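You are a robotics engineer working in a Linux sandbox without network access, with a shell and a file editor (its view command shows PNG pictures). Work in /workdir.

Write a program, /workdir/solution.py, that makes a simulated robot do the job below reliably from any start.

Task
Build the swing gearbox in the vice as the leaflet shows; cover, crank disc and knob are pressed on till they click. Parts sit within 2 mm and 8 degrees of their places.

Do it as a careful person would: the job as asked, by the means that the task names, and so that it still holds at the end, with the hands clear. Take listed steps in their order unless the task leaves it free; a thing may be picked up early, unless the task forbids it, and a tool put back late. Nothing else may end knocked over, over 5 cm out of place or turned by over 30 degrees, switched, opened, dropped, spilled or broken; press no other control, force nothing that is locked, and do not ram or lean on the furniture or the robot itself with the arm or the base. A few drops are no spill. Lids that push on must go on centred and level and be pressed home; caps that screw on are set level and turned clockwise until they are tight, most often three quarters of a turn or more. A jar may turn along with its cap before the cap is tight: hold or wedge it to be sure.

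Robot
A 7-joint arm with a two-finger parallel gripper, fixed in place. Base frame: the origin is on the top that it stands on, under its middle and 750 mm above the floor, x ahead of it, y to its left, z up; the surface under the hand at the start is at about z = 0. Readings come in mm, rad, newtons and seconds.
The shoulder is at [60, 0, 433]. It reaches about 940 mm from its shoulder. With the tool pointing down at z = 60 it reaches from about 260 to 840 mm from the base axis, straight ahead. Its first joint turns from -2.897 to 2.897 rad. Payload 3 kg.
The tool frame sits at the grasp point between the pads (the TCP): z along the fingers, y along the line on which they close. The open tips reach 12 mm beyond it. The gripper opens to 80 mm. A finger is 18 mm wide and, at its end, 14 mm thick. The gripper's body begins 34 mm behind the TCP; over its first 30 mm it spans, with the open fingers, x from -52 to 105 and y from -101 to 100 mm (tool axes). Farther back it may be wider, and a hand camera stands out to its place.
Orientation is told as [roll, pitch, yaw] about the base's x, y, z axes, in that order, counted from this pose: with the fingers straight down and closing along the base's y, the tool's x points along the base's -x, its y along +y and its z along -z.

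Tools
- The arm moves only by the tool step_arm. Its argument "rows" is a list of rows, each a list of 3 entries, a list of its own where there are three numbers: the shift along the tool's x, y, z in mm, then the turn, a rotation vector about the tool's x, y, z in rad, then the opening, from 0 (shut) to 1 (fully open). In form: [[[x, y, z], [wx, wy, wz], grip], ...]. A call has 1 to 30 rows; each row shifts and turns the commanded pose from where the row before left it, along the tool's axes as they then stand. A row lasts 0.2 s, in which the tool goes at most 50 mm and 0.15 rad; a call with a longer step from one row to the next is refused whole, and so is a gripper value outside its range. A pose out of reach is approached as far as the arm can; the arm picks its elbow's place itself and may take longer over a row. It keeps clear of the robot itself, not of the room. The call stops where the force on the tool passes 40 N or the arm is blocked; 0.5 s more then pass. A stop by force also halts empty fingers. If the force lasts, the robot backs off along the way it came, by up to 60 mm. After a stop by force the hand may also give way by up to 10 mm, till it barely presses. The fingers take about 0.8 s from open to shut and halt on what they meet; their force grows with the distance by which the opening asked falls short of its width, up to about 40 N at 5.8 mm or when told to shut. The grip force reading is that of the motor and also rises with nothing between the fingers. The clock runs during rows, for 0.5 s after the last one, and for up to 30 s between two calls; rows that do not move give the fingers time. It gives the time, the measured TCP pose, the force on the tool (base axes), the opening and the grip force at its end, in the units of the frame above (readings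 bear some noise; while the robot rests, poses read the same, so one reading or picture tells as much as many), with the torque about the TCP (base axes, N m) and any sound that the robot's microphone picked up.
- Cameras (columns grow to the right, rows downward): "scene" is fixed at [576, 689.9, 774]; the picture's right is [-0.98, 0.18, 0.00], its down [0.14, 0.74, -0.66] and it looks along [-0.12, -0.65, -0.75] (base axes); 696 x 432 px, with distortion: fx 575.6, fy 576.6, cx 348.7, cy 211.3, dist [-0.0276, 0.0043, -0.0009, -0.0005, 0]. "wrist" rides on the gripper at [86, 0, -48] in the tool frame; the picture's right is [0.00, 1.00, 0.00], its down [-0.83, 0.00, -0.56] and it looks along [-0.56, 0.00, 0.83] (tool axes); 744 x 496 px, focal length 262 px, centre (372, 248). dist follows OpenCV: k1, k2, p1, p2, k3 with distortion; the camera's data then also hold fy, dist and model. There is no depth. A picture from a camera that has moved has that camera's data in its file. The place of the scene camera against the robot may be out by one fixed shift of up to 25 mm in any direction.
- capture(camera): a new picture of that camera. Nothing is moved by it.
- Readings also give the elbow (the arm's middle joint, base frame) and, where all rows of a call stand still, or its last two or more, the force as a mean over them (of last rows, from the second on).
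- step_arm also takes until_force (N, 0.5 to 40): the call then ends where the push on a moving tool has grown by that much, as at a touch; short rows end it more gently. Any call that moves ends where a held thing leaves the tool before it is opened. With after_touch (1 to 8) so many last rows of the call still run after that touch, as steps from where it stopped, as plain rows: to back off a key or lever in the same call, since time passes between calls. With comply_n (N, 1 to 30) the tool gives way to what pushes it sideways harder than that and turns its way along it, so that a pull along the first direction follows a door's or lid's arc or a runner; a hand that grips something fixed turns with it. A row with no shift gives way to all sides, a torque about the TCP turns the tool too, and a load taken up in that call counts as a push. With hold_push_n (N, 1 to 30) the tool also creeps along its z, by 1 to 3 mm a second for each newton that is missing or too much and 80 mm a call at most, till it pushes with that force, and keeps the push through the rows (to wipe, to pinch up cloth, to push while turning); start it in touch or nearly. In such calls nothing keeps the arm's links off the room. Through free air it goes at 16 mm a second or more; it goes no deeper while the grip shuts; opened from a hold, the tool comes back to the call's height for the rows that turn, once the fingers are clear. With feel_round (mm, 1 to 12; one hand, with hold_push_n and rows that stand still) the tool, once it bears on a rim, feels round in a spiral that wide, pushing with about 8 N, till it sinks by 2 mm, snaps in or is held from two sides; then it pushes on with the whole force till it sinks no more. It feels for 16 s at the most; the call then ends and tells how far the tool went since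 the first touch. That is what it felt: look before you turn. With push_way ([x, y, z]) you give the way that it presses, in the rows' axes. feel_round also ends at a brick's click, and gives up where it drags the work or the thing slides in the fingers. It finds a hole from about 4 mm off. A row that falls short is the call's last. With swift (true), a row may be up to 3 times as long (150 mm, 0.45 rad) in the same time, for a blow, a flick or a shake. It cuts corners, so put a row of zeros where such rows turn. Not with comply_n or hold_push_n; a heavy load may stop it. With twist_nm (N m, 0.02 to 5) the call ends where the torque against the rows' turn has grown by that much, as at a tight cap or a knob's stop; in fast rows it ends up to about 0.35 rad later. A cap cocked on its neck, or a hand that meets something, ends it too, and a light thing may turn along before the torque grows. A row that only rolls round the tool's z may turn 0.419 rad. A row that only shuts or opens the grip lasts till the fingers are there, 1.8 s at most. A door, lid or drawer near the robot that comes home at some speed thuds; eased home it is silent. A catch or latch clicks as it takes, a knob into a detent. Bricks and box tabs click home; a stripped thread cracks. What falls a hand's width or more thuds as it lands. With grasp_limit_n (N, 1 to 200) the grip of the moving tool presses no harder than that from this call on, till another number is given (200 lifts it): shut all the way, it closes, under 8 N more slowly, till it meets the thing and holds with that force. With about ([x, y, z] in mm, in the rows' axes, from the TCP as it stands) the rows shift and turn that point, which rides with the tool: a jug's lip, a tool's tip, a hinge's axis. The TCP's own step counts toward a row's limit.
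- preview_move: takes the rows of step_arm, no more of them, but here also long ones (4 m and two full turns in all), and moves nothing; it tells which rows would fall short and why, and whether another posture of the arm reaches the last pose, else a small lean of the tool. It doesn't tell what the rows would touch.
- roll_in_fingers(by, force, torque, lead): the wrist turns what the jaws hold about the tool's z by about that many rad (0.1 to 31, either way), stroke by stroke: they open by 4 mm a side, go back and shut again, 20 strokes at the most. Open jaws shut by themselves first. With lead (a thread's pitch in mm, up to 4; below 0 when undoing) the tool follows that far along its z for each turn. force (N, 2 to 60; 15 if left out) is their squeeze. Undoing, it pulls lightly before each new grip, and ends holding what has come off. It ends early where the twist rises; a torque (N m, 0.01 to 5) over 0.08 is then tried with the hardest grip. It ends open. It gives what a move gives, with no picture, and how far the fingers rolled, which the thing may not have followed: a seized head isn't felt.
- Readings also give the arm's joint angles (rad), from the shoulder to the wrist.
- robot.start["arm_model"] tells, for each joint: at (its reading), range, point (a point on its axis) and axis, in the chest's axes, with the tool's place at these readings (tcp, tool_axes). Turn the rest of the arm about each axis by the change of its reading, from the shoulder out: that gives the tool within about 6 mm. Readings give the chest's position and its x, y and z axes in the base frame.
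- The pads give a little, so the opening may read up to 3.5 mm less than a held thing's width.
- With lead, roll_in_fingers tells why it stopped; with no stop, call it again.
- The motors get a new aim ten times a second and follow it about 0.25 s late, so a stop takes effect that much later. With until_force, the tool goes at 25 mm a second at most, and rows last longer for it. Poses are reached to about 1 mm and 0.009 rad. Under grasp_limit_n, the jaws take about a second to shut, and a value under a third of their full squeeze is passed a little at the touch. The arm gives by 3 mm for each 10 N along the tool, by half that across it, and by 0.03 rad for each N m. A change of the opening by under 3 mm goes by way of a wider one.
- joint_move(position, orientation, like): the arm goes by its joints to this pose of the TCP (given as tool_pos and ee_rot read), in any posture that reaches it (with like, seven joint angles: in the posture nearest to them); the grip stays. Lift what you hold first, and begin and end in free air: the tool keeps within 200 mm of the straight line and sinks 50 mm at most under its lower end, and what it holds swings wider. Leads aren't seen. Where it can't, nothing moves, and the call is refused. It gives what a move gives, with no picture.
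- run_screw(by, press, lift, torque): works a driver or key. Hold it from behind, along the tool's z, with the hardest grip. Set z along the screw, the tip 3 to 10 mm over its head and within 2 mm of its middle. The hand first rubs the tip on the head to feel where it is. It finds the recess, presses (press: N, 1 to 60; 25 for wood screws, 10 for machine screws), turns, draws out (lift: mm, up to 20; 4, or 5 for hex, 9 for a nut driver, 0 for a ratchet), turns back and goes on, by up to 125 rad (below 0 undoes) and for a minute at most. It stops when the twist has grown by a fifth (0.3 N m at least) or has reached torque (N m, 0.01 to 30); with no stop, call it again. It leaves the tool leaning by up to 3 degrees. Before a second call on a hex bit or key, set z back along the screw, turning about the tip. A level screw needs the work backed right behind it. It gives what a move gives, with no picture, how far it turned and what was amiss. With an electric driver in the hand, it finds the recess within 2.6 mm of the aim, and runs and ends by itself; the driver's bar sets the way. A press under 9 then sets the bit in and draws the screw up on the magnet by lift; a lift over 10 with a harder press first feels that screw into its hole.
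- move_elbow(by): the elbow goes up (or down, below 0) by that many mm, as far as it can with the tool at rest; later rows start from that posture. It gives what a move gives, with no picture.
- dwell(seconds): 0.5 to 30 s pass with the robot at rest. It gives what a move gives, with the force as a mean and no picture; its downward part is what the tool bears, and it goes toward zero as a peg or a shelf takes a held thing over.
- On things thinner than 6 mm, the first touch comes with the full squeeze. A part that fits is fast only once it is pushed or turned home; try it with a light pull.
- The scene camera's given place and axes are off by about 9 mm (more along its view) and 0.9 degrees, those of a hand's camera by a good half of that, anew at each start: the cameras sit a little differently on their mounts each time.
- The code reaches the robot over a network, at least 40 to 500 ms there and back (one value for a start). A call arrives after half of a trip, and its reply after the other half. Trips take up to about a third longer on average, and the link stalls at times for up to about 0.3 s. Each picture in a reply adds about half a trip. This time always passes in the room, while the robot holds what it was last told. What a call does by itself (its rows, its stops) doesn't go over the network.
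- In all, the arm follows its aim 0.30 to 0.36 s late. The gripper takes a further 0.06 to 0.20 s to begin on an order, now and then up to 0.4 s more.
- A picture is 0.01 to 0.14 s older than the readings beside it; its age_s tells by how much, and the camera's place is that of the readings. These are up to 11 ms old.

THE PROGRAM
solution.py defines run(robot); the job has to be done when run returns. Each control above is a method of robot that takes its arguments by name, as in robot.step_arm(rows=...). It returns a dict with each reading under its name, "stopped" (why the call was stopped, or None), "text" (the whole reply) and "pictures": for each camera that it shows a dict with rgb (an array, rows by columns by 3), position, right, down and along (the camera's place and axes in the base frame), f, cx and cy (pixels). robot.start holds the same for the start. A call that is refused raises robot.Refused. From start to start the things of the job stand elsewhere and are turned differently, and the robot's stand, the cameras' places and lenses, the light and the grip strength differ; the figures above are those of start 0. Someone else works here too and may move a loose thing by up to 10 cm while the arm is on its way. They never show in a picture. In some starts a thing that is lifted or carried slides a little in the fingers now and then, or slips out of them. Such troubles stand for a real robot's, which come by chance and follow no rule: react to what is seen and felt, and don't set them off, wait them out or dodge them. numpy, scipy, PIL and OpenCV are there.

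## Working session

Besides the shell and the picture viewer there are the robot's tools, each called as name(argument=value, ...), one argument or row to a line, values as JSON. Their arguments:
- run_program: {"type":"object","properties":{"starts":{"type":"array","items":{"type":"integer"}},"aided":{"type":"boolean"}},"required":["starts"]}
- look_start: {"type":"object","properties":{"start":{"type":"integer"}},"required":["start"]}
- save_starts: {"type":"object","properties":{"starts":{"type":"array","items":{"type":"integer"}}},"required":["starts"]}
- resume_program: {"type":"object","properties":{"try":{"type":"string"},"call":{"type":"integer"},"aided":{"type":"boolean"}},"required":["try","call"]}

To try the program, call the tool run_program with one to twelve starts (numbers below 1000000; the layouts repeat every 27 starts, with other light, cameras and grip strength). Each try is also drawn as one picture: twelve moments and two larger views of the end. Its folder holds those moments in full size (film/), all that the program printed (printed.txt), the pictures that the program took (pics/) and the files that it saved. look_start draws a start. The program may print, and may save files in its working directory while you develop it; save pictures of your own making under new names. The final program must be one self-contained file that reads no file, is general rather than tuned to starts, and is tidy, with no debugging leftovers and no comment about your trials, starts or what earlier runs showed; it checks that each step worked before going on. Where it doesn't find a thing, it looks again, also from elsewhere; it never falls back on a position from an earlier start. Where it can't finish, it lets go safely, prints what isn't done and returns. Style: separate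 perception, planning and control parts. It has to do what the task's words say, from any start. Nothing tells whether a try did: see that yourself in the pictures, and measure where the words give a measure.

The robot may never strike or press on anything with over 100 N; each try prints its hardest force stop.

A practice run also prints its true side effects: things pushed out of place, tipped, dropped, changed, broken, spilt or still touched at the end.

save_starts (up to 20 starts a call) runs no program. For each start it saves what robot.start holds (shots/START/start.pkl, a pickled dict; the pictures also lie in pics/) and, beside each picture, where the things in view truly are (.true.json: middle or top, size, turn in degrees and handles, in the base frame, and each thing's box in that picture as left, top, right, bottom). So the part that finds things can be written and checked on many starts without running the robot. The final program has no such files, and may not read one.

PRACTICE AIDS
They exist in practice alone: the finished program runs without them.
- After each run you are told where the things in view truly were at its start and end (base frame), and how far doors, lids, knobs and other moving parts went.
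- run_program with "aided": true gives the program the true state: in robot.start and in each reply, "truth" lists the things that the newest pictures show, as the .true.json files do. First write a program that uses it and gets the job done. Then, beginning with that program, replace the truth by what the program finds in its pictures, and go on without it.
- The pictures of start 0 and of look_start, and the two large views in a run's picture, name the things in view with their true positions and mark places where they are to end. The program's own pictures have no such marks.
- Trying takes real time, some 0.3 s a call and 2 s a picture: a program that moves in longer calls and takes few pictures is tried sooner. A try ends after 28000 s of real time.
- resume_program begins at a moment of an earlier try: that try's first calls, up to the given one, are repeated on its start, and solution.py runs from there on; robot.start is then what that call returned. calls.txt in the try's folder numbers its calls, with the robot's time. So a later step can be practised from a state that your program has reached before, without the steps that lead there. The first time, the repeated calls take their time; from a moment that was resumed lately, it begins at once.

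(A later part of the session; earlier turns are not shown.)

```bash
cd /workdir; ls; wc -l src/*.py dev/*.py; cat src/00_geometry.py src/10_models.py
```

```text
dev
mk.sh
pics
runs
shots
solution.py
src
start0
v
   216 src/00_geometry.py
   168 src/10_models.py
   256 src/20_views.py
   163 src/25_parts.py
    43 src/27_workplace.py
   216 src/30_motion.py
   145 src/35_grasps.py
    86 src/40_arm.py
   218 src/50_job.py
    71 dev/ba0.py
    17 dev/ba1.py
    29 dev/ba2.py
    20 dev/collect.py
     8 dev/crop.py
    12 dev/e1.py
    10 dev/fk.py
    15 dev/g.py
    15 dev/hand0.py
    13 dev/layouts.py
    49 dev/lib.py
    12 dev/mont.py
    19 dev/ov.py
    10 dev/ov1.py
    26 dev/ov2.py
    48 dev/spy.py
     4 dev/t1.py
     7 dev/t_cal.py
    31 dev/t_col.py
    41 dev/t_dims.py
    17 dev/t_find.py
     7 dev/t_obs.py
    29 dev/t_plan.py
    13 dev/t_pose.py
     6 dev/t_r.py
    10 dev/t_rack.py
    12 dev/t_tray.py
    20 dev/t_true.py
     9 dev/t_view.py
   149 dev/xlib.py
  2240 total
"""Builds the swing gearbox in the vice, part by part, as the leaflet shows.

The file has six sections: geometry, models, perception, planning, control and the job.
Lengths are in mm and angles in degrees, except joint angles (rad).
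A pose is a 4 x 4 matrix, in the robot's base frame unless said otherwise.
"""
import itertools
from dataclasses import dataclass, replace
from functools import cached_property, reduce

import cv2
import numpy as np
from numpy.linalg import inv, norm
from scipy.ndimage import gaussian_filter
from scipy.optimize import least_squares
from scipy.spatial.transform import Rotation


class Setback(Exception):
    """A step did not work; the message says what was seen or felt."""


# ======================================================================================
# Geometry
# ======================================================================================

def shift(x=0.0, y=0.0, z=0.0):
    pose = np.eye(4)
    pose[:3, 3] = x, y, z
    return pose


def turn(x=0.0, y=0.0, z=0.0):
    """The pose that turns by this rotation vector."""
    pose = np.eye(4)
    pose[:3, :3] = cv2.Rodrigues(np.radians([x, y, z], dtype=float))[0]
    return pose


def carry(pose, points):
    return np.asarray(points) @ pose[:3, :3].T + pose[:3, 3]


def nudged(pose, frame, motion):
    """The pose after three shifts and three turns along and about the axes of a frame."""
    return frame @ shift(*motion[:3]) @ turn(*motion[3:]) @ inv(frame) @ pose


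def rotation_between(first, second):
    """The rotation vector (rad) from one pose to another, in the axes of the first."""
    return Rotation.from_matrix(first[:3, :3].T @ second[:3, :3]).as_rotvec()


def tilt_of(pose):
    return np.degrees(np.arccos(np.clip(pose[2, 2], -1, 1)))


def yaw_of(pose):
    return np.degrees(np.arctan2(-pose[0, 1], pose[1, 1]))


def wrapped(angle):
    return (angle + 180) % 360 - 180


@dataclass(frozen=True)
class Prism:
    """An upright prism with rounded corners; boxes and cylinders are special cases."""
    centre: tuple
    half: tuple
    corner: float
    colour: str
    foot_scale: float = 1.0

    @cached_property
    def rims(self):
        """Points round the bottom rim, those round the top rim, and the outward normals."""
        straight = np.array(self.half[:2]) - self.corner
        spacing = max(1.5, max(self.half[:2]) / 20)
        points, normals = [], []
        for quarter, signs in enumerate([(1, 1), (-1, 1), (-1, -1), (1, -1)]):
            start, end = straight * signs, straight * (-signs[1], signs[0])
            steps = max(5, round(self.corner)) if self.corner else 0
            for angle in np.pi / 2 * (quarter + np.arange(steps) / max(steps, 1)):
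                normals.append(np.array([np.cos(angle), np.sin(angle)]))
                points.append(start + self.corner * normals[-1])
            angle = np.pi / 2 * (quarter + 1)
            for point in np.linspace(start, end, int(np.ceil(norm(end - start) / spacing)), False):
                normals.append(np.array([np.cos(angle), np.sin(angle)]))
                points.append(point + self.corner * normals[-1])
        points, normals = (np.pad(rows, ((0, 0), (0, 1))) for rows in (points, normals))
        rise = np.array([0, 0, self.half[2]])
        return self.centre + points * self.foot_scale - rise, self.centre + points + rise, normals

    def depth(self, eye, rays, shrink=0.0):
        """How far rays run till they meet the prism, or inf. The first axis holds x, y and z."""
        half = np.float32(self.half * np.array([self.foot_scale, self.foot_scale, 1]) - shrink)
        x, y, z = (eye[i] - np.float32(self.centre[i]) for i in range(3))
        spans = [(-z / rays[2], half[2] / abs(rays[2]))]
        if self.corner == self.half[0]:
            flat = rays[0] ** 2 + rays[1] ** 2
            inside = half[0] ** 2 * flat - (x * rays[1] - y * rays[0]) ** 2
            spans.append((-(x * rays[0] + y * rays[1]) / flat,
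                          np.copysign(np.sqrt(abs(inside)), inside) / flat))
        else:
            spans += [(-x / rays[0], half[0] / abs(rays[0])), (-y / rays[1], half[1] / abs(rays[1]))]
        enters = reduce(np.maximum, (middle - reach for middle, reach in spans))
        leaves = reduce(np.minimum, (middle + reach for middle, reach in spans))
        return np.where((enters <= leaves) & (leaves > 0), enters, np.inf)


def box(xs, ys, zs, colour, corner=0.0):
    spans = np.array([xs, ys, zs], float)
    return Prism(tuple(spans.mean(1)), tuple(np.ptp(spans, axis=1) / 2), corner, colour)


def cylinder(radius, zs, colour, at=(0, 0), foot_scale=1.0):
    half = (radius, radius, (zs[1] - zs[0]) / 2)
    return Prism((*at, (zs[0] + zs[1]) / 2), half, radius, colour, foot_scale)


def spot(radius, z, colour, at=(0, 0)):
    return cylinder(radius, (z, z), colour, at)


class Shape:
    """Solid prisms, and flat marks on them. Marks at z = 0 face down, the others up."""

    def __init__(self, solids, marks=(), outlined=True):
        self.solids, self.marks, self.outlined = list(solids), list(marks), outlined
        self.centres = np.array([solid.centre for solid in solids])
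        self.halves = np.array([solid.half for solid in solids])
        self.corners = np.array([solid.corner for solid in solids])
        self.low = (self.centres - self.halves).min(0)
        self.high = (self.centres + self.halves).max(0)
        self.bounds = box(*zip(self.low, self.high), None)
        self.middle = np.average(self.centres, axis=0, weights=self.halves.prod(1))
        self.points = np.vstack([rim for solid in solids for rim in solid.rims[:2]])
        self.radius = norm(self.points - self.middle, axis=1).max()

    def distance(self, points, limit):
        """The signed distance of each point from the solids, up to a limit."""
        result = np.full(points.shape[:-1], float(limit))
        near = ((points > self.low - limit) & (points < self.high + limit)).all(-1)
        excess = np.abs(points[near][:, None] - self.centres) - self.halves
        flat = self._beyond(excess[..., 0] + self.corners, excess[..., 1] + self.corners)
        result[near] = self._beyond(flat - self.corners, excess[..., 2]).min(1, initial=limit)
        return result

    def render(self, eye, rays):
        """How far each ray runs to the shape, and the number of the colour that it meets."""
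        depth, colour = np.float32(np.inf), np.int8(0)
        for piece in self.solids + [mark for mark in self.marks if mark.colour]:
            own = piece.depth(eye, rays, 0.0 if piece.half[2] else -0.01)
            colour = np.where(own < depth, np.int8(PALETTE.index(piece.colour)), colour)
            depth = np.minimum(own, depth)
        return depth, colour

    @staticmethod
    def _beyond(a, b):
        return np.hypot(np.maximum(a, 0), np.maximum(b, 0)) + np.minimum(np.maximum(a, b), 0)


@dataclass(frozen=True, eq=False)
class Body:
    """A shape at a pose."""
    shape: Shape
    pose: np.ndarray

    @property
    def middle(self):
        return carry(self.pose, self.shape.middle)

    @property
    def points(self):
        return carry(self.pose, self.shape.points)

    def at(self, pose):
        return Body(self.shape, pose)


def distance_to(bodies, points, limit):
    """The signed distance of each point from the nearest body, up to a limit."""
    return np.min([body.shape.distance(carry(inv(body.pose), points), limit)
                   for body in bodies], axis=0)


def rays_in(poses, eye, rays):
    """An eye and its rays in the frame of a pose, or of each of a stack of poses."""
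    inverse = inv(poses).astype(np.float32)
    return (np.moveaxis(inverse[..., :3, :] @ np.float32([*eye, 1])[:, None], -2, 0),
            np.moveaxis(inverse[..., :3, :3] @ np.float32(rays).T, -2, 0) + np.float32(1e-12))


def render(bodies, eye, rays):
    """How far each ray runs to the first body, and the number of the colour that it meets."""
    depth, colour = np.full(len(rays), np.inf, np.float32), np.zeros(len(rays), np.uint8)
    for body in bodies:
        own_eye, own_rays = rays_in(body.pose, eye, rays)
        near = np.flatnonzero(body.shape.bounds.depth(own_eye, own_rays) < depth)
        own_depth, own_colour = body.shape.render(own_eye, own_rays[:, near])
        colour[near] = np.where(own_depth < depth[near], own_colour, colour[near])
        depth[near] = np.minimum(own_depth, depth[near])
    return depth, colour


def in_sight(points, eye, bodies):
    """Tells for each point whether the line from it to the eye passes all bodies."""
    seen = np.ones(len(points), bool)
    for body in bodies:
        lines = rays_in(body.pose, eye, points - eye)
        for solid in body.shape.solids:
            seen &= solid.depth(*lines, shrink=0.2) > 1
    return seen


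# ======================================================================================
# Models: the sizes of the workplace, the parts and the hand
# ======================================================================================

# How the parts' materials look in the shade and in full light: redness, blueness and
# brightness (see View.tones), and the spread of the first two.
MATERIALS = {
    'black': ((0.05, -0.15, 2.8, 0.11), (-0.02, 0.04, 4.6, 0.02)),
    'white': ((0.0, -0.15, 3.8, 0.08), (-0.01, 0.0, 5.45, 0.02)),
    'cream': ((0.08, -0.22, 4.0, 0.05), (0.01, -0.06, 5.4, 0.02)),
    'steel': ((0.03, -0.15, 4.0, 0.08), (0.0, -0.02, 5.3, 0.03)),
    'grey': ((-0.02, -0.07, 3.9, 0.04), (-0.03, 0.03, 5.1, 0.02)),
    'brass': ((0.32, -0.85, 3.9, 0.12), (0.2, -0.52, 5.3, 0.1)),
    'red': ((0.85, -0.35, 3.0, 0.13), (0.65, -0.2, 4.7, 0.11)),
    'yellow': ((0.3, -0.85, 4.2, 0.15), (0.1, -0.45, 5.2, 0.15)),
    'hole': ((0.0, -0.05, 2.2, 0.1), (0.0, 0.0, 3.0, 0.06)),
    'hollow': ((0.0, -0.08, 3.4, 0.06), (-0.02, -0.03, 4.6, 0.03)),
}
FLOOR_TONES = (-0.22, -0.11, 4.5)
PALETTE = (None, *MATERIALS, 'bore', 'wood', 'green', 'blue', 'paper')


def walls(outer, inner, zs, colour):
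    """Four boxes that fill the space between two rectangles of these half sizes."""
    return [side for s in (1, -1) for side in (
        box((s * inner[0], s * outer[0]), (-inner[1], inner[1]), zs, colour),
        box((-inner[0], inner[0]), (s * inner[1], s * outer[1]), zs, colour))]


def peg(at, radius, height, pin_radius, pin_top):
    return [cylinder(radius, (8, height), 'wood', at),
            cylinder(pin_radius, (height, pin_top), 'wood', at)]


# The tray's frame lies on the table under its middle: x towards the vice's handle, y towards
# the leaflet. The vice has a frame of its own, which nearly matches the tray's.
TRAY_FLOOR = 8.0
TRAY_INSIDE = (214, 94)
TRAY = Shape(
    [box((-220, 220), (-100, 100), (0, TRAY_FLOOR - 0.1), 'wood'),
     box((-214, 214), (-94, 94), (4, TRAY_FLOOR), 'green'),
     *walls((220, 100), TRAY_INSIDE, (4, 13), 'wood'),
     *peg((-115, -55), 5, 18, 2, 21), *peg((-115, 5), 7, 14, 2, 21),
     *peg((-115, 60), 6, 14, 3, 20), *peg((-175, 20), 7, 16, 2.5, 22),
     *peg((-175, -48), 10, 14, 2.5, 22), *peg((120, -50), 7, 14, 3.5, 19),
     *peg((175, -50), 6, 14, 2.5, 20),
     box((119, 129), (22, 58), (8, 16), 'wood'), box((161, 171), (22, 58), (8, 16), 'wood')],
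    [box((-214, 214), (-94, 94), (12.7, 12.7), None)], outlined=False)
VICE = Shape(
    [box((-60, 60), (-36, 36), (8, 28), 'blue'),
     box((36, 52), (-30, 30), (28, 42), 'blue'), box((-52, -36), (-30, 30), (28, 42), 'blue'),
     box((52, 66), (-4, 4), (31, 39), 'steel'), box((66, 76), (-9, 9), (26, 44), 'steel'),
     box((-31, 7), (25, 40), (37, 55), 'grey'), box((-36, 36), (-25, 25), (28, 32), 'grey', 7),
     *walls((36, 25), (33, 22), (32, 62), 'grey'),
     cylinder(2.5, (32, 44), 'grey', (11, 0)), cylinder(2, (32, 39.5), 'grey', (-13, 0))],
    [box((-36.1, 36.1), (-25.1, 25.1), (61.7, 61.7), None, 8),
     box((-33, 33), (-22, 22), (61.7, 61.7), None, 5)], outlined=False)
ROOM = Shape([box((-900, 900), (-400, 440), (-100, 0), 'wood'),      # table
              box((-900, 900), (440, 600), (0, 1200), None),         # wall
              box((-900, 900), (70, 440), (612, 1200), None)])       # shelves
STAND = Shape([box((-220, 175), (-150, 250), (0, 140), 'black')])
LEAFLET = Shape([box((-210, 210), (0, 300), (-30, 0), 'paper')])
LEAFLET_SLOPE = 62
HEAP_HEIGHT = 60


@dataclass(frozen=True, eq=False)
class Part:
    """A part. Its frame is at the middle of its foot, with z along its bore."""
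    name: str
    shape: Shape
    rack: tuple            # its place on the tray's pegs
    seat: tuple            # its place in the finished gearbox, in the vice's frame
    entry: float           # height in the vice's frame at which it meets its pin or shaft
    width: float           # its width between the fingers that fit it
    tips: float            # height of the fingertips over its foot for fitting it
    let_go: float = None   # height at which it is left to slide home, if the hand can't follow
    clicks: bool = False
    keyed: bool = False    # its turn about z matters
    flat_sided: bool = False
    reversible: bool = False
    lean: float = 0.0      # lean of the hand that keeps a finger off the housing's wall
    squeeze: float = 40.0

    @property
    def hover(self):
        """The height in the vice's frame at which it is brought over its seat."""
        return max(self.entry + 10, 72)

    @property
    def colour(self):
        return max(self.shape.solids, key=lambda solid: np.prod(solid.half)).colour


WASHER = Part(
    'thrust washer',
    Shape([cylinder(7.7, (0, 3), 'brass')], [spot(3.6, 0, 'bore'), spot(3.6, 3, 'bore')]),
    rack=(-115, -55, 18), seat=(11, 0, 32), entry=44, width=16, tips=-0.5,
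    let_go=41, reversible=True, lean=10)
GEAR = Part(
    'crank gear',
    Shape([cylinder(18.2, (0, 6), 'cream'), cylinder(6.4, (6, 26.5), 'cream'),
           cylinder(4, (26.5, 39.6), 'steel')], [spot(2.9, 0, 'bore')]),
    rack=(-175, -48, 14), seat=(11, 0, 35), entry=44, width=8, tips=28.5)
SHAFT = Part(
    'clutch shaft',
    Shape([cylinder(5.8, (0, 10), 'black'), cylinder(3, (10, 54.6), 'steel')]),
    rack=(-115, 5, 14), seat=(-13, 0, 32), entry=41, width=6, tips=40)
WHEEL = Part(
    'worm wheel',
    Shape([cylinder(15.3, (0, 8), 'red')], [spot(3.2, 0, 'bore'), spot(3.2, 8, 'bore')]),
    rack=(-175, 20, 16), seat=(-13, 0, 42), entry=88, width=30, tips=1,
    let_go=63.5, reversible=True)
SPRING = Part(
    'clutch spring',
    Shape([cylinder(5.3, (0, 10.7), 'steel')], [spot(3.9, 0, 'hollow'), spot(3.9, 10.7, 'hollow')]),
    rack=(-115, 60, 14), seat=(-13, 0, 50), entry=88, width=11.5, tips=3,
    let_go=61.5, reversible=True, squeeze=20)
COVER = Part(
    'gearbox cover',
    Shape([box((-36, 36), (-25, 25), (0, 5), 'grey', 8),
           box((-20, 20), (22, 25), (5, 9), 'grey'), box((-20, 20), (-25, -22), (5, 9), 'grey')],
          [spot(3.7, 5, 'bore', (-13, 0)), spot(4.9, 5, 'bore', (11, 0)),
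           spot(3, 5, 'yellow', (-27, 0))]),
    rack=(145, 40, 16), seat=(0, 0, 62), entry=88, width=50, tips=1,
    clicks=True, keyed=True, flat_sided=True)
DISC = Part(
    'crank disc',
    Shape([cylinder(10.8, (0, 10.5), 'black'), cylinder(1.75, (10.5, 15.8), 'steel', (7.6, 0))],
          [spot(4.3, 0, 'hole')]),
    rack=(120, -50, 14), seat=(11, 0, 68), entry=76, width=22, tips=4.8,
    clicks=True, keyed=True)
KNOB = Part(
    'pull knob',
    Shape([cylinder(6.4, (0, 9), 'white'), cylinder(8.5, (9, 12), 'white', foot_scale=0.77),
           cylinder(8.5, (12, 19.8), 'white')], [spot(4, 0, 'hollow')]),
    rack=(175, -50, 14), seat=(-13, 0, 79), entry=88, width=17, tips=8,
    clicks=True)
PARTS = (WASHER, GEAR, SHAFT, WHEEL, SPRING, COVER, DISC, KNOB)     # in the leaflet's order

# The hand, in the tool's frame, as stacks of cross-sections: (z, x from, x to, y from, y to).
# A finger's y counts from its pad.
FULL_OPENING = 80.0
TIP = 12.3
FINGER = ((TIP, -5.5, 5.5, 0, 14.2), (11.1, -7.9, 7.9, 0, 14.2), (8.5, -9, 9, 0, 14.3),
          (-5.4, -9, 9, 0, 14.8), (-5.5, -9, 9, 7, 14.8), (-22, -10, 10, 14, 25),
          (-36, -10.5, 10.5, 0, 27))
HAND = (((-34, -19, 19, -101, 101), (-120, -28, 28, -104, 104), (-155, -34, 34, -108, 108)),
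        ((-59, -53, -28, -50, 50), (-100, -53, -28, -50, 50)),
        ((-62, 98, 104, -16, 16), (-77, 75, 111, -16, 16), (-86, 70, 116, -16, 16),
         (-102, 30, 95, -16, 16)))
FINGERS_DOWN = turn(y=180)


def hand_sections(opening):
    """The corners of the cross-sections of both fingers, then those of the rest of the hand."""
    def corners(stack):
        return np.array([[(x0, y0, z), (x1, y0, z), (x1, y1, z), (x0, y1, z)]
                         for z, x0, x1, y0, y1 in stack], float)
    finger = corners(FINGER) + (0, opening / 2, 0)
    return [finger, finger * (1, -1, 1)] + [corners(stack) for stack in HAND]


def tool_turn(yaw, pitch=0.0):
    """A tool's turn. Yaw is where its camera faces; pitch swings the fingers that way."""
    return turn(z=yaw) @ turn(y=-pitch) @ FINGERS_DOWN
```

```bash
cd /workdir; cat src/20_views.py src/25_parts.py src/27_workplace.py
```

```text
# ======================================================================================
# Perception
# ======================================================================================

@dataclass(frozen=True, eq=False)
class View:
    """A picture, as the logarithm of its colours, with the poses of its camera and the tool."""
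    image: np.ndarray
    camera: np.ndarray
    focal: float
    centre: tuple
    tool: np.ndarray
    opening: float

    @classmethod
    def of(cls, picture, tool, opening):
        camera = shift(*picture['position'])
        axes = np.column_stack([picture[axis] for axis in ('right', 'down', 'along')])
        camera[:3, :3] = Rotation.from_matrix(axes).as_matrix()
        image = np.log(np.asarray(picture['rgb'], np.float32) + 10)
        centre = (picture['cx'] - 0.5, picture['cy'] - 0.5)
        return cls(image, camera, picture['f'], centre, tool, opening)

    def corrected(self, mount, cast):
        return replace(self, camera=self.camera @ mount, image=self.image - np.float32(cast))

    @property
    def eye(self):
        return self.camera[:3, 3]

    @cached_property
    def tones(self):
        """Redness, blueness and brightness of each pixel."""
        red, green, blue = cv2.split(cv2.GaussianBlur(self.image, (0, 0), 0.6))
        return cv2.merge([red - green, blue - green, green])

    @cached_property
    def clear(self):
        """Tells for each pixel whether it is off the picture's border and off the hand."""
        mask = np.pad(np.ones(np.subtract(self.image.shape[:2], 4), np.uint8), 2)
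        for stack in hand_sections(self.opening)[:3]:
            for piece in zip(stack, stack[1:]):
                corners = np.vstack(piece)
                fill_hull(mask, self.project(carry(self.tool, corners)), 0)
        return cv2.erode(mask, np.ones((7, 7), np.uint8))

    def project(self, points):
        """The pixels of these points; NaN for those behind the camera."""
        local = (points - self.eye) @ self.camera[:3, :3]
        depth = np.where(local[..., 2:] > 5, local[..., 2:], np.nan)
        return self.focal * local[..., :2] / depth + self.centre

    def rays(self, pixels):
        local = np.column_stack([(pixels - self.centre) / self.focal, np.ones(len(pixels))])
        return local / norm(local, axis=1, keepdims=True) @ self.camera[:3, :3].T


def sample(image, pixels, method=cv2.INTER_NEAREST):
    """The image's values at a grid of pixels; zero outside it."""
    grid = np.nan_to_num(pixels, nan=-9).clip(-9, 9999).astype(np.float32)
    return cv2.remap(image, grid, None, method)


def fill_hull(image, pixels, value):
    pixels = pixels[~np.isnan(pixels[:, 0])]
    if len(pixels):
        cv2.fillConvexPoly(image, cv2.convexHull(np.int32(16 * pixels)), value, shift=4)


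# ---- The large things, from a map of the table ---------------------------------------

class TableMap:
    """The views laid flat on a grid in the xy plane of a frame, where no known body hides it."""
    CELL = 4

    def __init__(self, views, frame, reach, bodies=()):
        self.frame = frame
        self.grid = np.mgrid[-reach[0]:reach[0]:self.CELL, -reach[1]:reach[1]:self.CELL, :1].T[0]
        self.points = carry(frame, self.grid)
        tones, self.seen = [], []
        for view in views:
            pixels = view.project(self.points)
            open_to_view = in_sight(self.points.reshape(-1, 3), view.eye, bodies)
            tones.append(sample(view.tones, pixels))
            self.seen.append(sample(view.clear, pixels) * open_to_view.reshape(pixels.shape[:2]))
        self.redness, self.blueness, _ = np.moveaxis(tones, -1, 0)

    def share(self, votes):
        """For each cell, the share of the views that see it and vote for it."""
        return np.float32(np.sum(votes * self.seen, 0) / np.maximum(np.sum(self.seen, 0), 1))

    def best_match(self, layer, stencil, yaws):
        """The score and the pose at which a stencil of (xs, ys, weight) rectangles fits best."""
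        def match(yaw):
            middle = 260 // self.CELL
            window = np.zeros((2 * middle + 1,) * 2, np.float32)
            for xs, ys, weight in stencil:
                corners = carry(turn(z=yaw), list(itertools.product(xs, ys, [0])))
                fill_hull(window, corners[:, :2] / self.CELL + middle, weight)
            scores = cv2.filter2D(layer, -1, window / np.sum(window > 0))
            _, score, _, (column, row) = cv2.minMaxLoc(scores)
            return score, yaw, row, column

        _, rough, _, _ = max(map(match, yaws))
        score, yaw, row, column = max(map(match, range(rough - 4, rough + 5)))
        return score, self.frame @ shift(*self.grid[row, column]) @ turn(z=yaw)


def find_tray(views):
    """The rough pose of the tray, from its green floor amid the wood; None if it isn't seen."""
    table = TableMap(views, shift(500, 0, TRAY_FLOOR), (500, 700))
    green = table.share((table.redness < -0.08) & (table.blueness < 0.02))
    stencil = [(*np.outer(TRAY_INSIDE, (-1, 1)), 1)]
    score, pose = table.best_match(green - table.share(table.redness > 0.07), stencil, range(0, 180, 6))

    def likeness(pose):
        """The wheel lies at one end of the tray, and the robot stands before it."""
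        at_wheel = norm(table.points - carry(pose, WHEEL.rack), axis=-1) < 55
        return min(table.share(table.redness > 0.5)[at_wheel].sum() / 6, 2) + (inv(pose)[1, 3] < 0)

    if score < 0.3:
        return None
    return max((pose @ shift(z=-TRAY_FLOOR) @ turn(z=flip) for flip in (0, 180)), key=likeness)


def find_obstacles(views, tray):
    """The room, the robot's stand, the leaflet, and other large things on the table."""
    def other_than_wood(table):
        return table.share(table.redness - table.blueness < 0.25)

    known = [Body(ROOM, tray.pose), Body(STAND, np.eye(4))]
    table = TableMap(views, tray.pose @ shift(y=225), (480, 105))
    stencil = [((-210, 210), (4, 16), 1), ((-210, 210), (-16, 0), -1)]
    score, foot = table.best_match(other_than_wood(table), stencil, range(-16, 17, 4))
    if score < 0.5:
        raise Setback('the leaflet is not seen')
    known.append(Body(LEAFLET, foot @ turn(x=LEAFLET_SLOPE)))

    table = TableMap(views, tray.pose, (560, 300), [tray, *known])
    heaps = cv2.morphologyEx(np.uint8(other_than_wood(table) > 0.9), cv2.MORPH_OPEN, np.ones((8, 8)))
    count, labels = cv2.connectedComponents(heaps)
    for label in range(1, count):
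        cells = table.grid[labels == label]
        xs, ys, _ = zip(cells.min(0) - 15, cells.max(0) + 15)
        known.append(Body(Shape([box(xs, ys, (0, HEAP_HEIGHT), None, 30)]), tray.pose))
    return known


# ---- Exact poses, from edges ---------------------------------------------------------

def outline(shape, eye):
    """Points on the edges that a shape shows to an eye in its frame, and the edges' directions."""
    edges = [(mark.rims[0], np.cross((0, 0, 1), mark.rims[2])) for mark in shape.marks]
    for solid in shape.solids if shape.outlined else ():
        bottom, top, normals = solid.rims
        along = np.cross((0, 0, 1), normals)
        side_shows = np.sum(np.cross(along, top - bottom) * (eye - top), axis=1) > 0
        for rim, face_shows in ((top, eye[2] > top[0, 2]), (bottom, eye[2] < bottom[0, 2])):
            edges.append((rim[side_shows != face_shows], along[side_shows != face_shows]))
        for i in np.flatnonzero(side_shows != np.roll(side_shows, 1)):
            line = np.linspace(bottom[i], top[i], int(solid.half[2] * 1.3) + 2)[1:-1]
            edges.append((line, np.tile((0, 0, 1.0), (len(line), 1))))
    return [np.vstack(column) for column in zip(*edges)]


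@dataclass
class Edges:
    """Points of a body's outline, where a view shows them, and how many were looked for."""
    points: np.ndarray
    pixels: np.ndarray
    normals: np.ndarray
    sought: int

    def misses(self, view, pose):
        return np.sum((view.project(carry(pose, self.points)) - self.pixels) * self.normals, 1)


def match_edges(view, body, scene, reach):
    """Looks across a body's outline, `reach` pixels to each side, for the sharpest change."""
    points, directions = outline(body.shape, carry(inv(body.pose), view.eye))
    placed = carry(body.pose, points)
    pixels = view.project(placed)
    along = view.project(carry(body.pose, points + 0.1 * directions)) - pixels
    shown = (sample(view.clear, pixels[None])[0] > 0) & in_sight(placed, view.eye, [body, *scene])
    points, pixels, along = points[shown], pixels[shown], along[shown]
    if not shown.any():
        return Edges(points, pixels, along, 0)
    along /= norm(along, axis=1, keepdims=True) + 1e-9
    normals = along[:, ::-1] * (1, -1)
    offsets = np.arange(-reach - 1, reach + 1.01, 0.25)
    across = pixels[:, None] + offsets[:, None] * normals[:, None]
    profiles = np.mean([np.exp(sample(view.image, across + side * along[:, None], cv2.INTER_CUBIC))
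                        for side in (-1, 0, 1)], axis=0)
    level = np.median(profiles, axis=(1, 2))[:, None]
    change = norm(profiles[:, 4:] - profiles[:, :-4], axis=2) / level
    before, here, after = change[:, :-2], change[:, 1:-1], change[:, 2:]
    offsets = offsets[3:-3]
    strength = here * (here > before) * (here >= after) * np.exp(-0.5 * (offsets / reach) ** 2)
    strength *= sample(view.clear, across[:, 3:-3])
    summits = offsets + 0.125 * (before - after) / np.minimum(before - 2 * here + after, -1e-6)
    pixels = pixels + summits[np.arange(len(pixels)), strength.argmax(1)][:, None] * normals
    found = strength.max(1) > 0.09
    return Edges(points[found], pixels[found], normals[found], len(points))


def fit_edges(views, bodies, scene, slack, reaches, mount_slack=0.0, axes=np.eye(4)):
    """Moves the bodies, and perhaps the camera on its mount, until their outlines match.

    A slack tells how far each of the three shifts and turns (in `axes`) may plausibly go.
    Gives the moved bodies, the share of each one's outline that is seen, and the mount's pose.
    """
    slacks = np.array([*[slack] * len(bodies), np.broadcast_to(mount_slack, 6)], float)
    frames = [shift(*(body.middle - axes[:3, 3])) @ axes for body in bodies]
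    pairs = list(itertools.product(range(len(bodies)), range(len(views))))

    def state(amounts):
        motions = slacks.copy()
        motions[slacks > 0] *= amounts
        mount = nudged(np.eye(4), np.eye(4), motions[-1])
        return ([body.at(nudged(body.pose, *how)) for body, *how in zip(bodies, frames, motions)],
                [replace(view, camera=view.camera @ mount) if slacks[-1].any() else view
                 for view in views], mount)

    def misses(amounts, edges):
        moved, seen, _ = state(amounts)
        return [each.misses(seen[v], moved[b].pose) for (b, v), each in zip(pairs, edges)]

    amounts = np.zeros(np.count_nonzero(slacks))
    for reach in reaches:
        moved, seen, _ = state(amounts)
        edges = [match_edges(seen[v], moved[b], [*scene, *moved], reach) for b, v in pairs]
        amounts = least_squares(lambda x: np.concatenate([*misses(x, edges), 0.3 * x]), amounts,
                                loss='cauchy', f_scale=reach / 4, x_scale='jac', max_nfev=12).x
    close = np.reshape([np.sum(abs(miss) < 0.8) for miss in misses(amounts, edges)],
                       (len(bodies), -1))
    sought = np.reshape([each.sought for each in edges], close.shape)
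    moved, _, mount = state(amounts)
    return moved, close.sum(1) / np.maximum(sought.sum(1), 10), mount


def calibrate(views, tray_pose):
    """The tray, the vice, and how the wrist camera sits on its mount."""
    mount_slack = (4, 4, 4, 0.6, 0.6, 0.6)
    fixtures = Body(Shape(TRAY.solids + VICE.solids, TRAY.marks + VICE.marks, False), tray_pose)
    [fixtures], _, rough = fit_edges(views, [fixtures], [], (8, 8, 0, 0, 0, 2),
                                     (16, 10, 6, 4, 3), mount_slack)
    views = [view.corrected(rough, 0) for view in views]
    bodies = [Body(TRAY, fixtures.pose), Body(VICE, fixtures.pose),
              Body(COVER.shape, fixtures.pose @ shift(*COVER.rack))]
    (tray, vice, _), shares, fine = fit_edges(views, bodies, [], (8, 8, 0.5, 0, 0, 2),
                                              (2, 2, 1.5), mount_slack)
    if min(shares[:2]) < 0.7:
        raise Setback('the edges of the tray and the vice are not seen clearly')
    return tray, vice, rough @ fine


# ---- The parts, from colours ---------------------------------------------------------

def colour_cast(views, tray):
    """What the light and the camera add to the logarithm of red, green and blue."""
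    floor = carry(tray.pose, np.mgrid[-200:201:10, -80:81:10, 8:9].T[0])
    tones = np.vstack([sample(view.tones, view.project(floor))[
        sample(view.clear, view.project(floor)) > 0] for view in views])
    redness, blueness, brightness = np.median(tones, axis=0) - FLOOR_TONES
    return np.array([redness, 0, blueness]) + brightness


class Contrast:
    """A view set against the known scene: how well each pixel suits a material instead."""

    def __init__(self, view, scene):
        self.view = view
        height, width = view.clear.shape
        rays = view.rays(np.mgrid[0.5:width:2, 0.5:height:2].T.reshape(-1, 2))
        self.depth, expected = (
            cv2.resize(layer.reshape(height // 2, -1), (width, height), None, 0, 0, cv2.INTER_NEAREST)
            for layer in render(scene, view.eye, rays))
        size, low = np.float32([0.03, 0.03, 0.15]), np.float32([-0.7, -1.1, 2])
        bins = np.int32((view.tones - low) / size).clip(0, (63, 63, 31))
        bins = np.ravel_multi_index((expected, *cv2.split(bins)), (len(PALETTE), 64, 64, 32))
        usual = np.bincount(bins[view.clear > 0], minlength=len(PALETTE) * 64 * 64 * 32)
        usual = np.float32(usual).reshape(-1, 64, 64, 32)
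        for counts in usual[1:]:
            if counts.any():
                counts[:] = gaussian_filter(counts, 0.7) / counts.sum() / size.prod()
        self.usual = usual.ravel()[bins]
        self.valid = view.clear * (expected > 0)

    def gain(self, colour, pixels):
        """The logarithm of the odds that these pixels show a material and not the scene."""
        if colour not in MATERIALS:
            return np.zeros(pixels.shape[:-1])
        shaded, lit = np.float32(MATERIALS[colour])
        tones, span = sample(self.view.tones, pixels), lit[2] - shaded[2]
        look = shaded + np.clip((tones[..., 2:] - shaded[2]) / span, 0, 1) * (lit - shaded)
        error, variance = (tones - look[..., :3]) ** 2, look[..., 3] ** 2
        misfit = (error[..., 0] + error[..., 1]) / variance + error[..., 2] / 0.2 ** 2
        density = np.exp(-misfit / 2) / (2 * np.pi * variance * (span + 0.5))
        return np.log((density + 1) / (sample(self.usual, pixels) + 1)) * sample(self.valid, pixels)


def likely_spots(part, contrasts, frame, reach, count):
    """The points within `reach` of a frame's origin at which a part most likely has its middle."""
    cell, shape = 3, part.shape
    grid = carry(frame, np.mgrid[-reach[0]:reach[0]:cell, -reach[1]:reach[1]:cell, 4:80:8].T)
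    scores = np.zeros(grid.shape[:-1])
    for contrast in contrasts:
        height, width = contrast.depth.shape
        gains = np.float32(contrast.gain(part.colour, np.mgrid[:width, :height].T))
        for score, layer in zip(scores, grid):
            pixels = contrast.view.project(layer)
            in_front = norm(layer - contrast.view.eye, axis=-1) < sample(contrast.depth, pixels)
            score += gaussian_filter(sample(gains, pixels) * in_front, shape.high[1] / cell / 2)
    spots = []
    for _ in range(count):
        spots.append(grid.reshape(-1, 3)[scores.argmax()])
        scores[norm(grid - spots[-1], axis=-1) < 15 + shape.radius] = -np.inf
    return spots


class Evidence:
    """What the views show round a point, ready to score poses of a shape there."""

    def __init__(self, shape, contrasts, centre, slack=8.0):
        self.shape, self.bundles = shape, []
        reach, spacing = shape.radius + slack, np.sqrt(shape.radius * shape.high[1]) / 8
        disc = np.mgrid[-reach:reach:spacing, -reach:reach:spacing].T.reshape(-1, 2)
        disc = disc[norm(disc, axis=1) <= reach]
        for contrast in contrasts:
            eye = contrast.view.eye
            points = centre + disc @ np.linalg.svd([centre - eye])[2][1:]
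            pixels = contrast.view.project(points[None])
            if sample(contrast.valid, pixels).any():
                gains = np.vstack([contrast.gain(colour, pixels) for colour in PALETTE])
                rays = (points - eye) / norm(points - eye, axis=1, keepdims=True)
                self.bundles.append((eye, rays, sample(contrast.depth, pixels) + 1, gains))

    def gains(self, poses):
        """For each pose, what each line of sight gains if the shape is there."""
        gains = [np.zeros((len(poses), 1))]
        for eye, rays, limit, table in self.bundles:
            depth, colour = self.shape.render(*rays_in(poses, eye, rays))
            gains.append(table[colour, np.arange(len(rays))] * (depth < limit))
        return np.hstack(gains)

    def scores(self, poses):
        """About 1 for the true pose, less for others and for any that sinks into the table."""
        sunk = -np.min(poses[:, 2, :3] @ self.shape.points.T + poses[:, 2, 3:], axis=1)
        return self.gains(poses).sum(1) / (250 * len(self.bundles) + 1) - 0.03 * (sunk - 1).clip(0)

    def climb(self, pose, steps=(4, 2)):
        """The score and the pose at the end of a walk uphill, in steps of these sizes."""
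        middle = shift(*self.shape.middle)
        for step in steps:
            sizes = np.diag([step] * 3 + [np.degrees(1.5 * step / self.shape.radius)] * 3)
            moves = np.array([nudged(np.eye(4), middle, m) for m in ([0] * 6, *sizes, *-sizes)])
            for _ in range(8):
                scores = self.scores(pose @ moves)
                pose = pose @ moves[scores.argmax()]
                if not scores.argmax():
                    break
        return scores.max(), pose


def credit(body, contrasts, share):
    """Above zero if the colours, and this share of its outline, speak for a body being there."""
    gains = Evidence(body.shape, contrasts, body.middle, 0).gains(body.pose[None])
    return gains.sum() / (np.count_nonzero(gains) + 5) + 6 * (share - 0.55)


def refined(part, pose, contrasts, scene, upright=False):
    """The credit and the exact pose of a part that is near this pose."""
    spin = 10 * part.keyed
    slack = (2, 2, 0, 0, 0, spin) if upright else (2, 2, 2, 8, 8, spin)
    [body], [share], _ = fit_edges([contrast.view for contrast in contrasts],
                                   [Body(part.shape, pose)], scene, slack, (4, 3, 2, 1.5), axes=pose)
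    return credit(body, contrasts, share), body.pose


def stood_up(part, pose, scene):
    """The pose made level and set on what is under it; None if it is far from that."""
    eye = pose[:3, 3] + (0, 0, 400)
    rim = part.shape.solids[0].rims[0]
    rays = carry(pose, np.vstack([rim, 0.8 * rim, 0.6 * rim, 0.4 * rim])) - eye
    gaps = pose[2, 3] - (eye[2] + rays[:, 2] * render(scene, eye, rays)[0])
    gap = gaps[abs(gaps).argmin()]
    if tilt_of(pose) > 5 or abs(gap) > 2.5:
        return None
    return shift(*pose[:3, 3]) @ shift(z=-gap) @ turn(z=yaw_of(pose))


def find_part(part, views, scene, frame, reach, spots=1):
    """The pose of a part within `reach` of a frame's origin; None if the views don't show it."""
    def alike(first, second):
        turned = abs(first - second)[:3, 0 if part.keyed else 2:3].max()
        return turned < 0.4 and abs(first - second).max() < 6

    contrasts = [Contrast(view, scene) for view in views]
    spins = range(0, 360, 60 if part.keyed else 360)
    turns = [turn(y=tilt) @ turn(z=spin) for tilt in (0, 180) for spin in spins]
    turns += [turn(z=way) @ turn(y=tilt) @ turn(z=spin) for way in range(0, 360, 60)
              for tilt in (45, 90, 135) for spin in spins[::3]]
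    guesses = []
    for centre in likely_spots(part, contrasts, frame, reach, spots):
        evidence = Evidence(part.shape, contrasts, centre)
        guesses += [evidence.climb(shift(*centre) @ t @ shift(*-part.shape.middle)) for t in turns]
    shortlist = []
    for score, pose in sorted(guesses, key=lambda guess: -guess[0]):
        if len(shortlist) < 6 and not any(alike(pose, other) for *_, other in shortlist):
            shortlist.append((score, *refined(part, pose, contrasts, scene)))
    _, belief, pose = max(shortlist, key=lambda entry: 4 * entry[0] + entry[1])
    if belief < 0:
        return None
    if part.reversible and tilt_of(pose) > 90:
        pose = pose @ shift(z=part.shape.high[2]) @ turn(x=180)
    level = stood_up(part, pose, scene)
    return pose if level is None else refined(part, level, contrasts, scene, upright=True)[1]


# ---- What is known -------------------------------------------------------------------

class Workplace:
    """The fixed things, the camera's calibration, and the parts' poses where they are known."""

    def __init__(self, views):
        rough = find_tray(views)
        if rough is None:
            raise Setback('the tray is not seen')
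        self.tray, self.vice, self.mount = calibrate(views, rough)
        self.cast = colour_cast([view.corrected(self.mount, 0) for view in views], self.tray)
        self.obstacles = find_obstacles([self.corrected(view) for view in views], self.tray)
        self.poses = {}

    def corrected(self, view):
        return view.corrected(self.mount, self.cast)

    def scene(self, without=None):
        parts = [Body(part.shape, pose) for part, pose in self.poses.items() if part is not without]
        return [*parts, self.vice, self.tray, *self.obstacles]

    def seat(self, part):
        return self.vice.pose @ shift(*part.seat)

    def rack(self, part):
        return self.tray.pose @ shift(*part.rack)

    def take_stock(self, parts, views):
        """Looks for these parts on their pegs, and for the rest of them all over the table."""
        for part in parts:
            self.poses.pop(part, None)
        scene = self.scene()
        contrasts = [Contrast(view, scene) for view in views]
        for part in parts:
            belief, pose = refined(part, self.rack(part), contrasts, scene, upright=True)
            if belief > 0:
                self.poses[part] = pose
        for part in sorted(set(parts) - set(self.poses), key=lambda part: -part.shape.radius):
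            pose = find_part(part, views, self.scene(), self.tray.pose, (360, 290), spots=3)
            if pose is not None:
                self.poses[part] = pose
```

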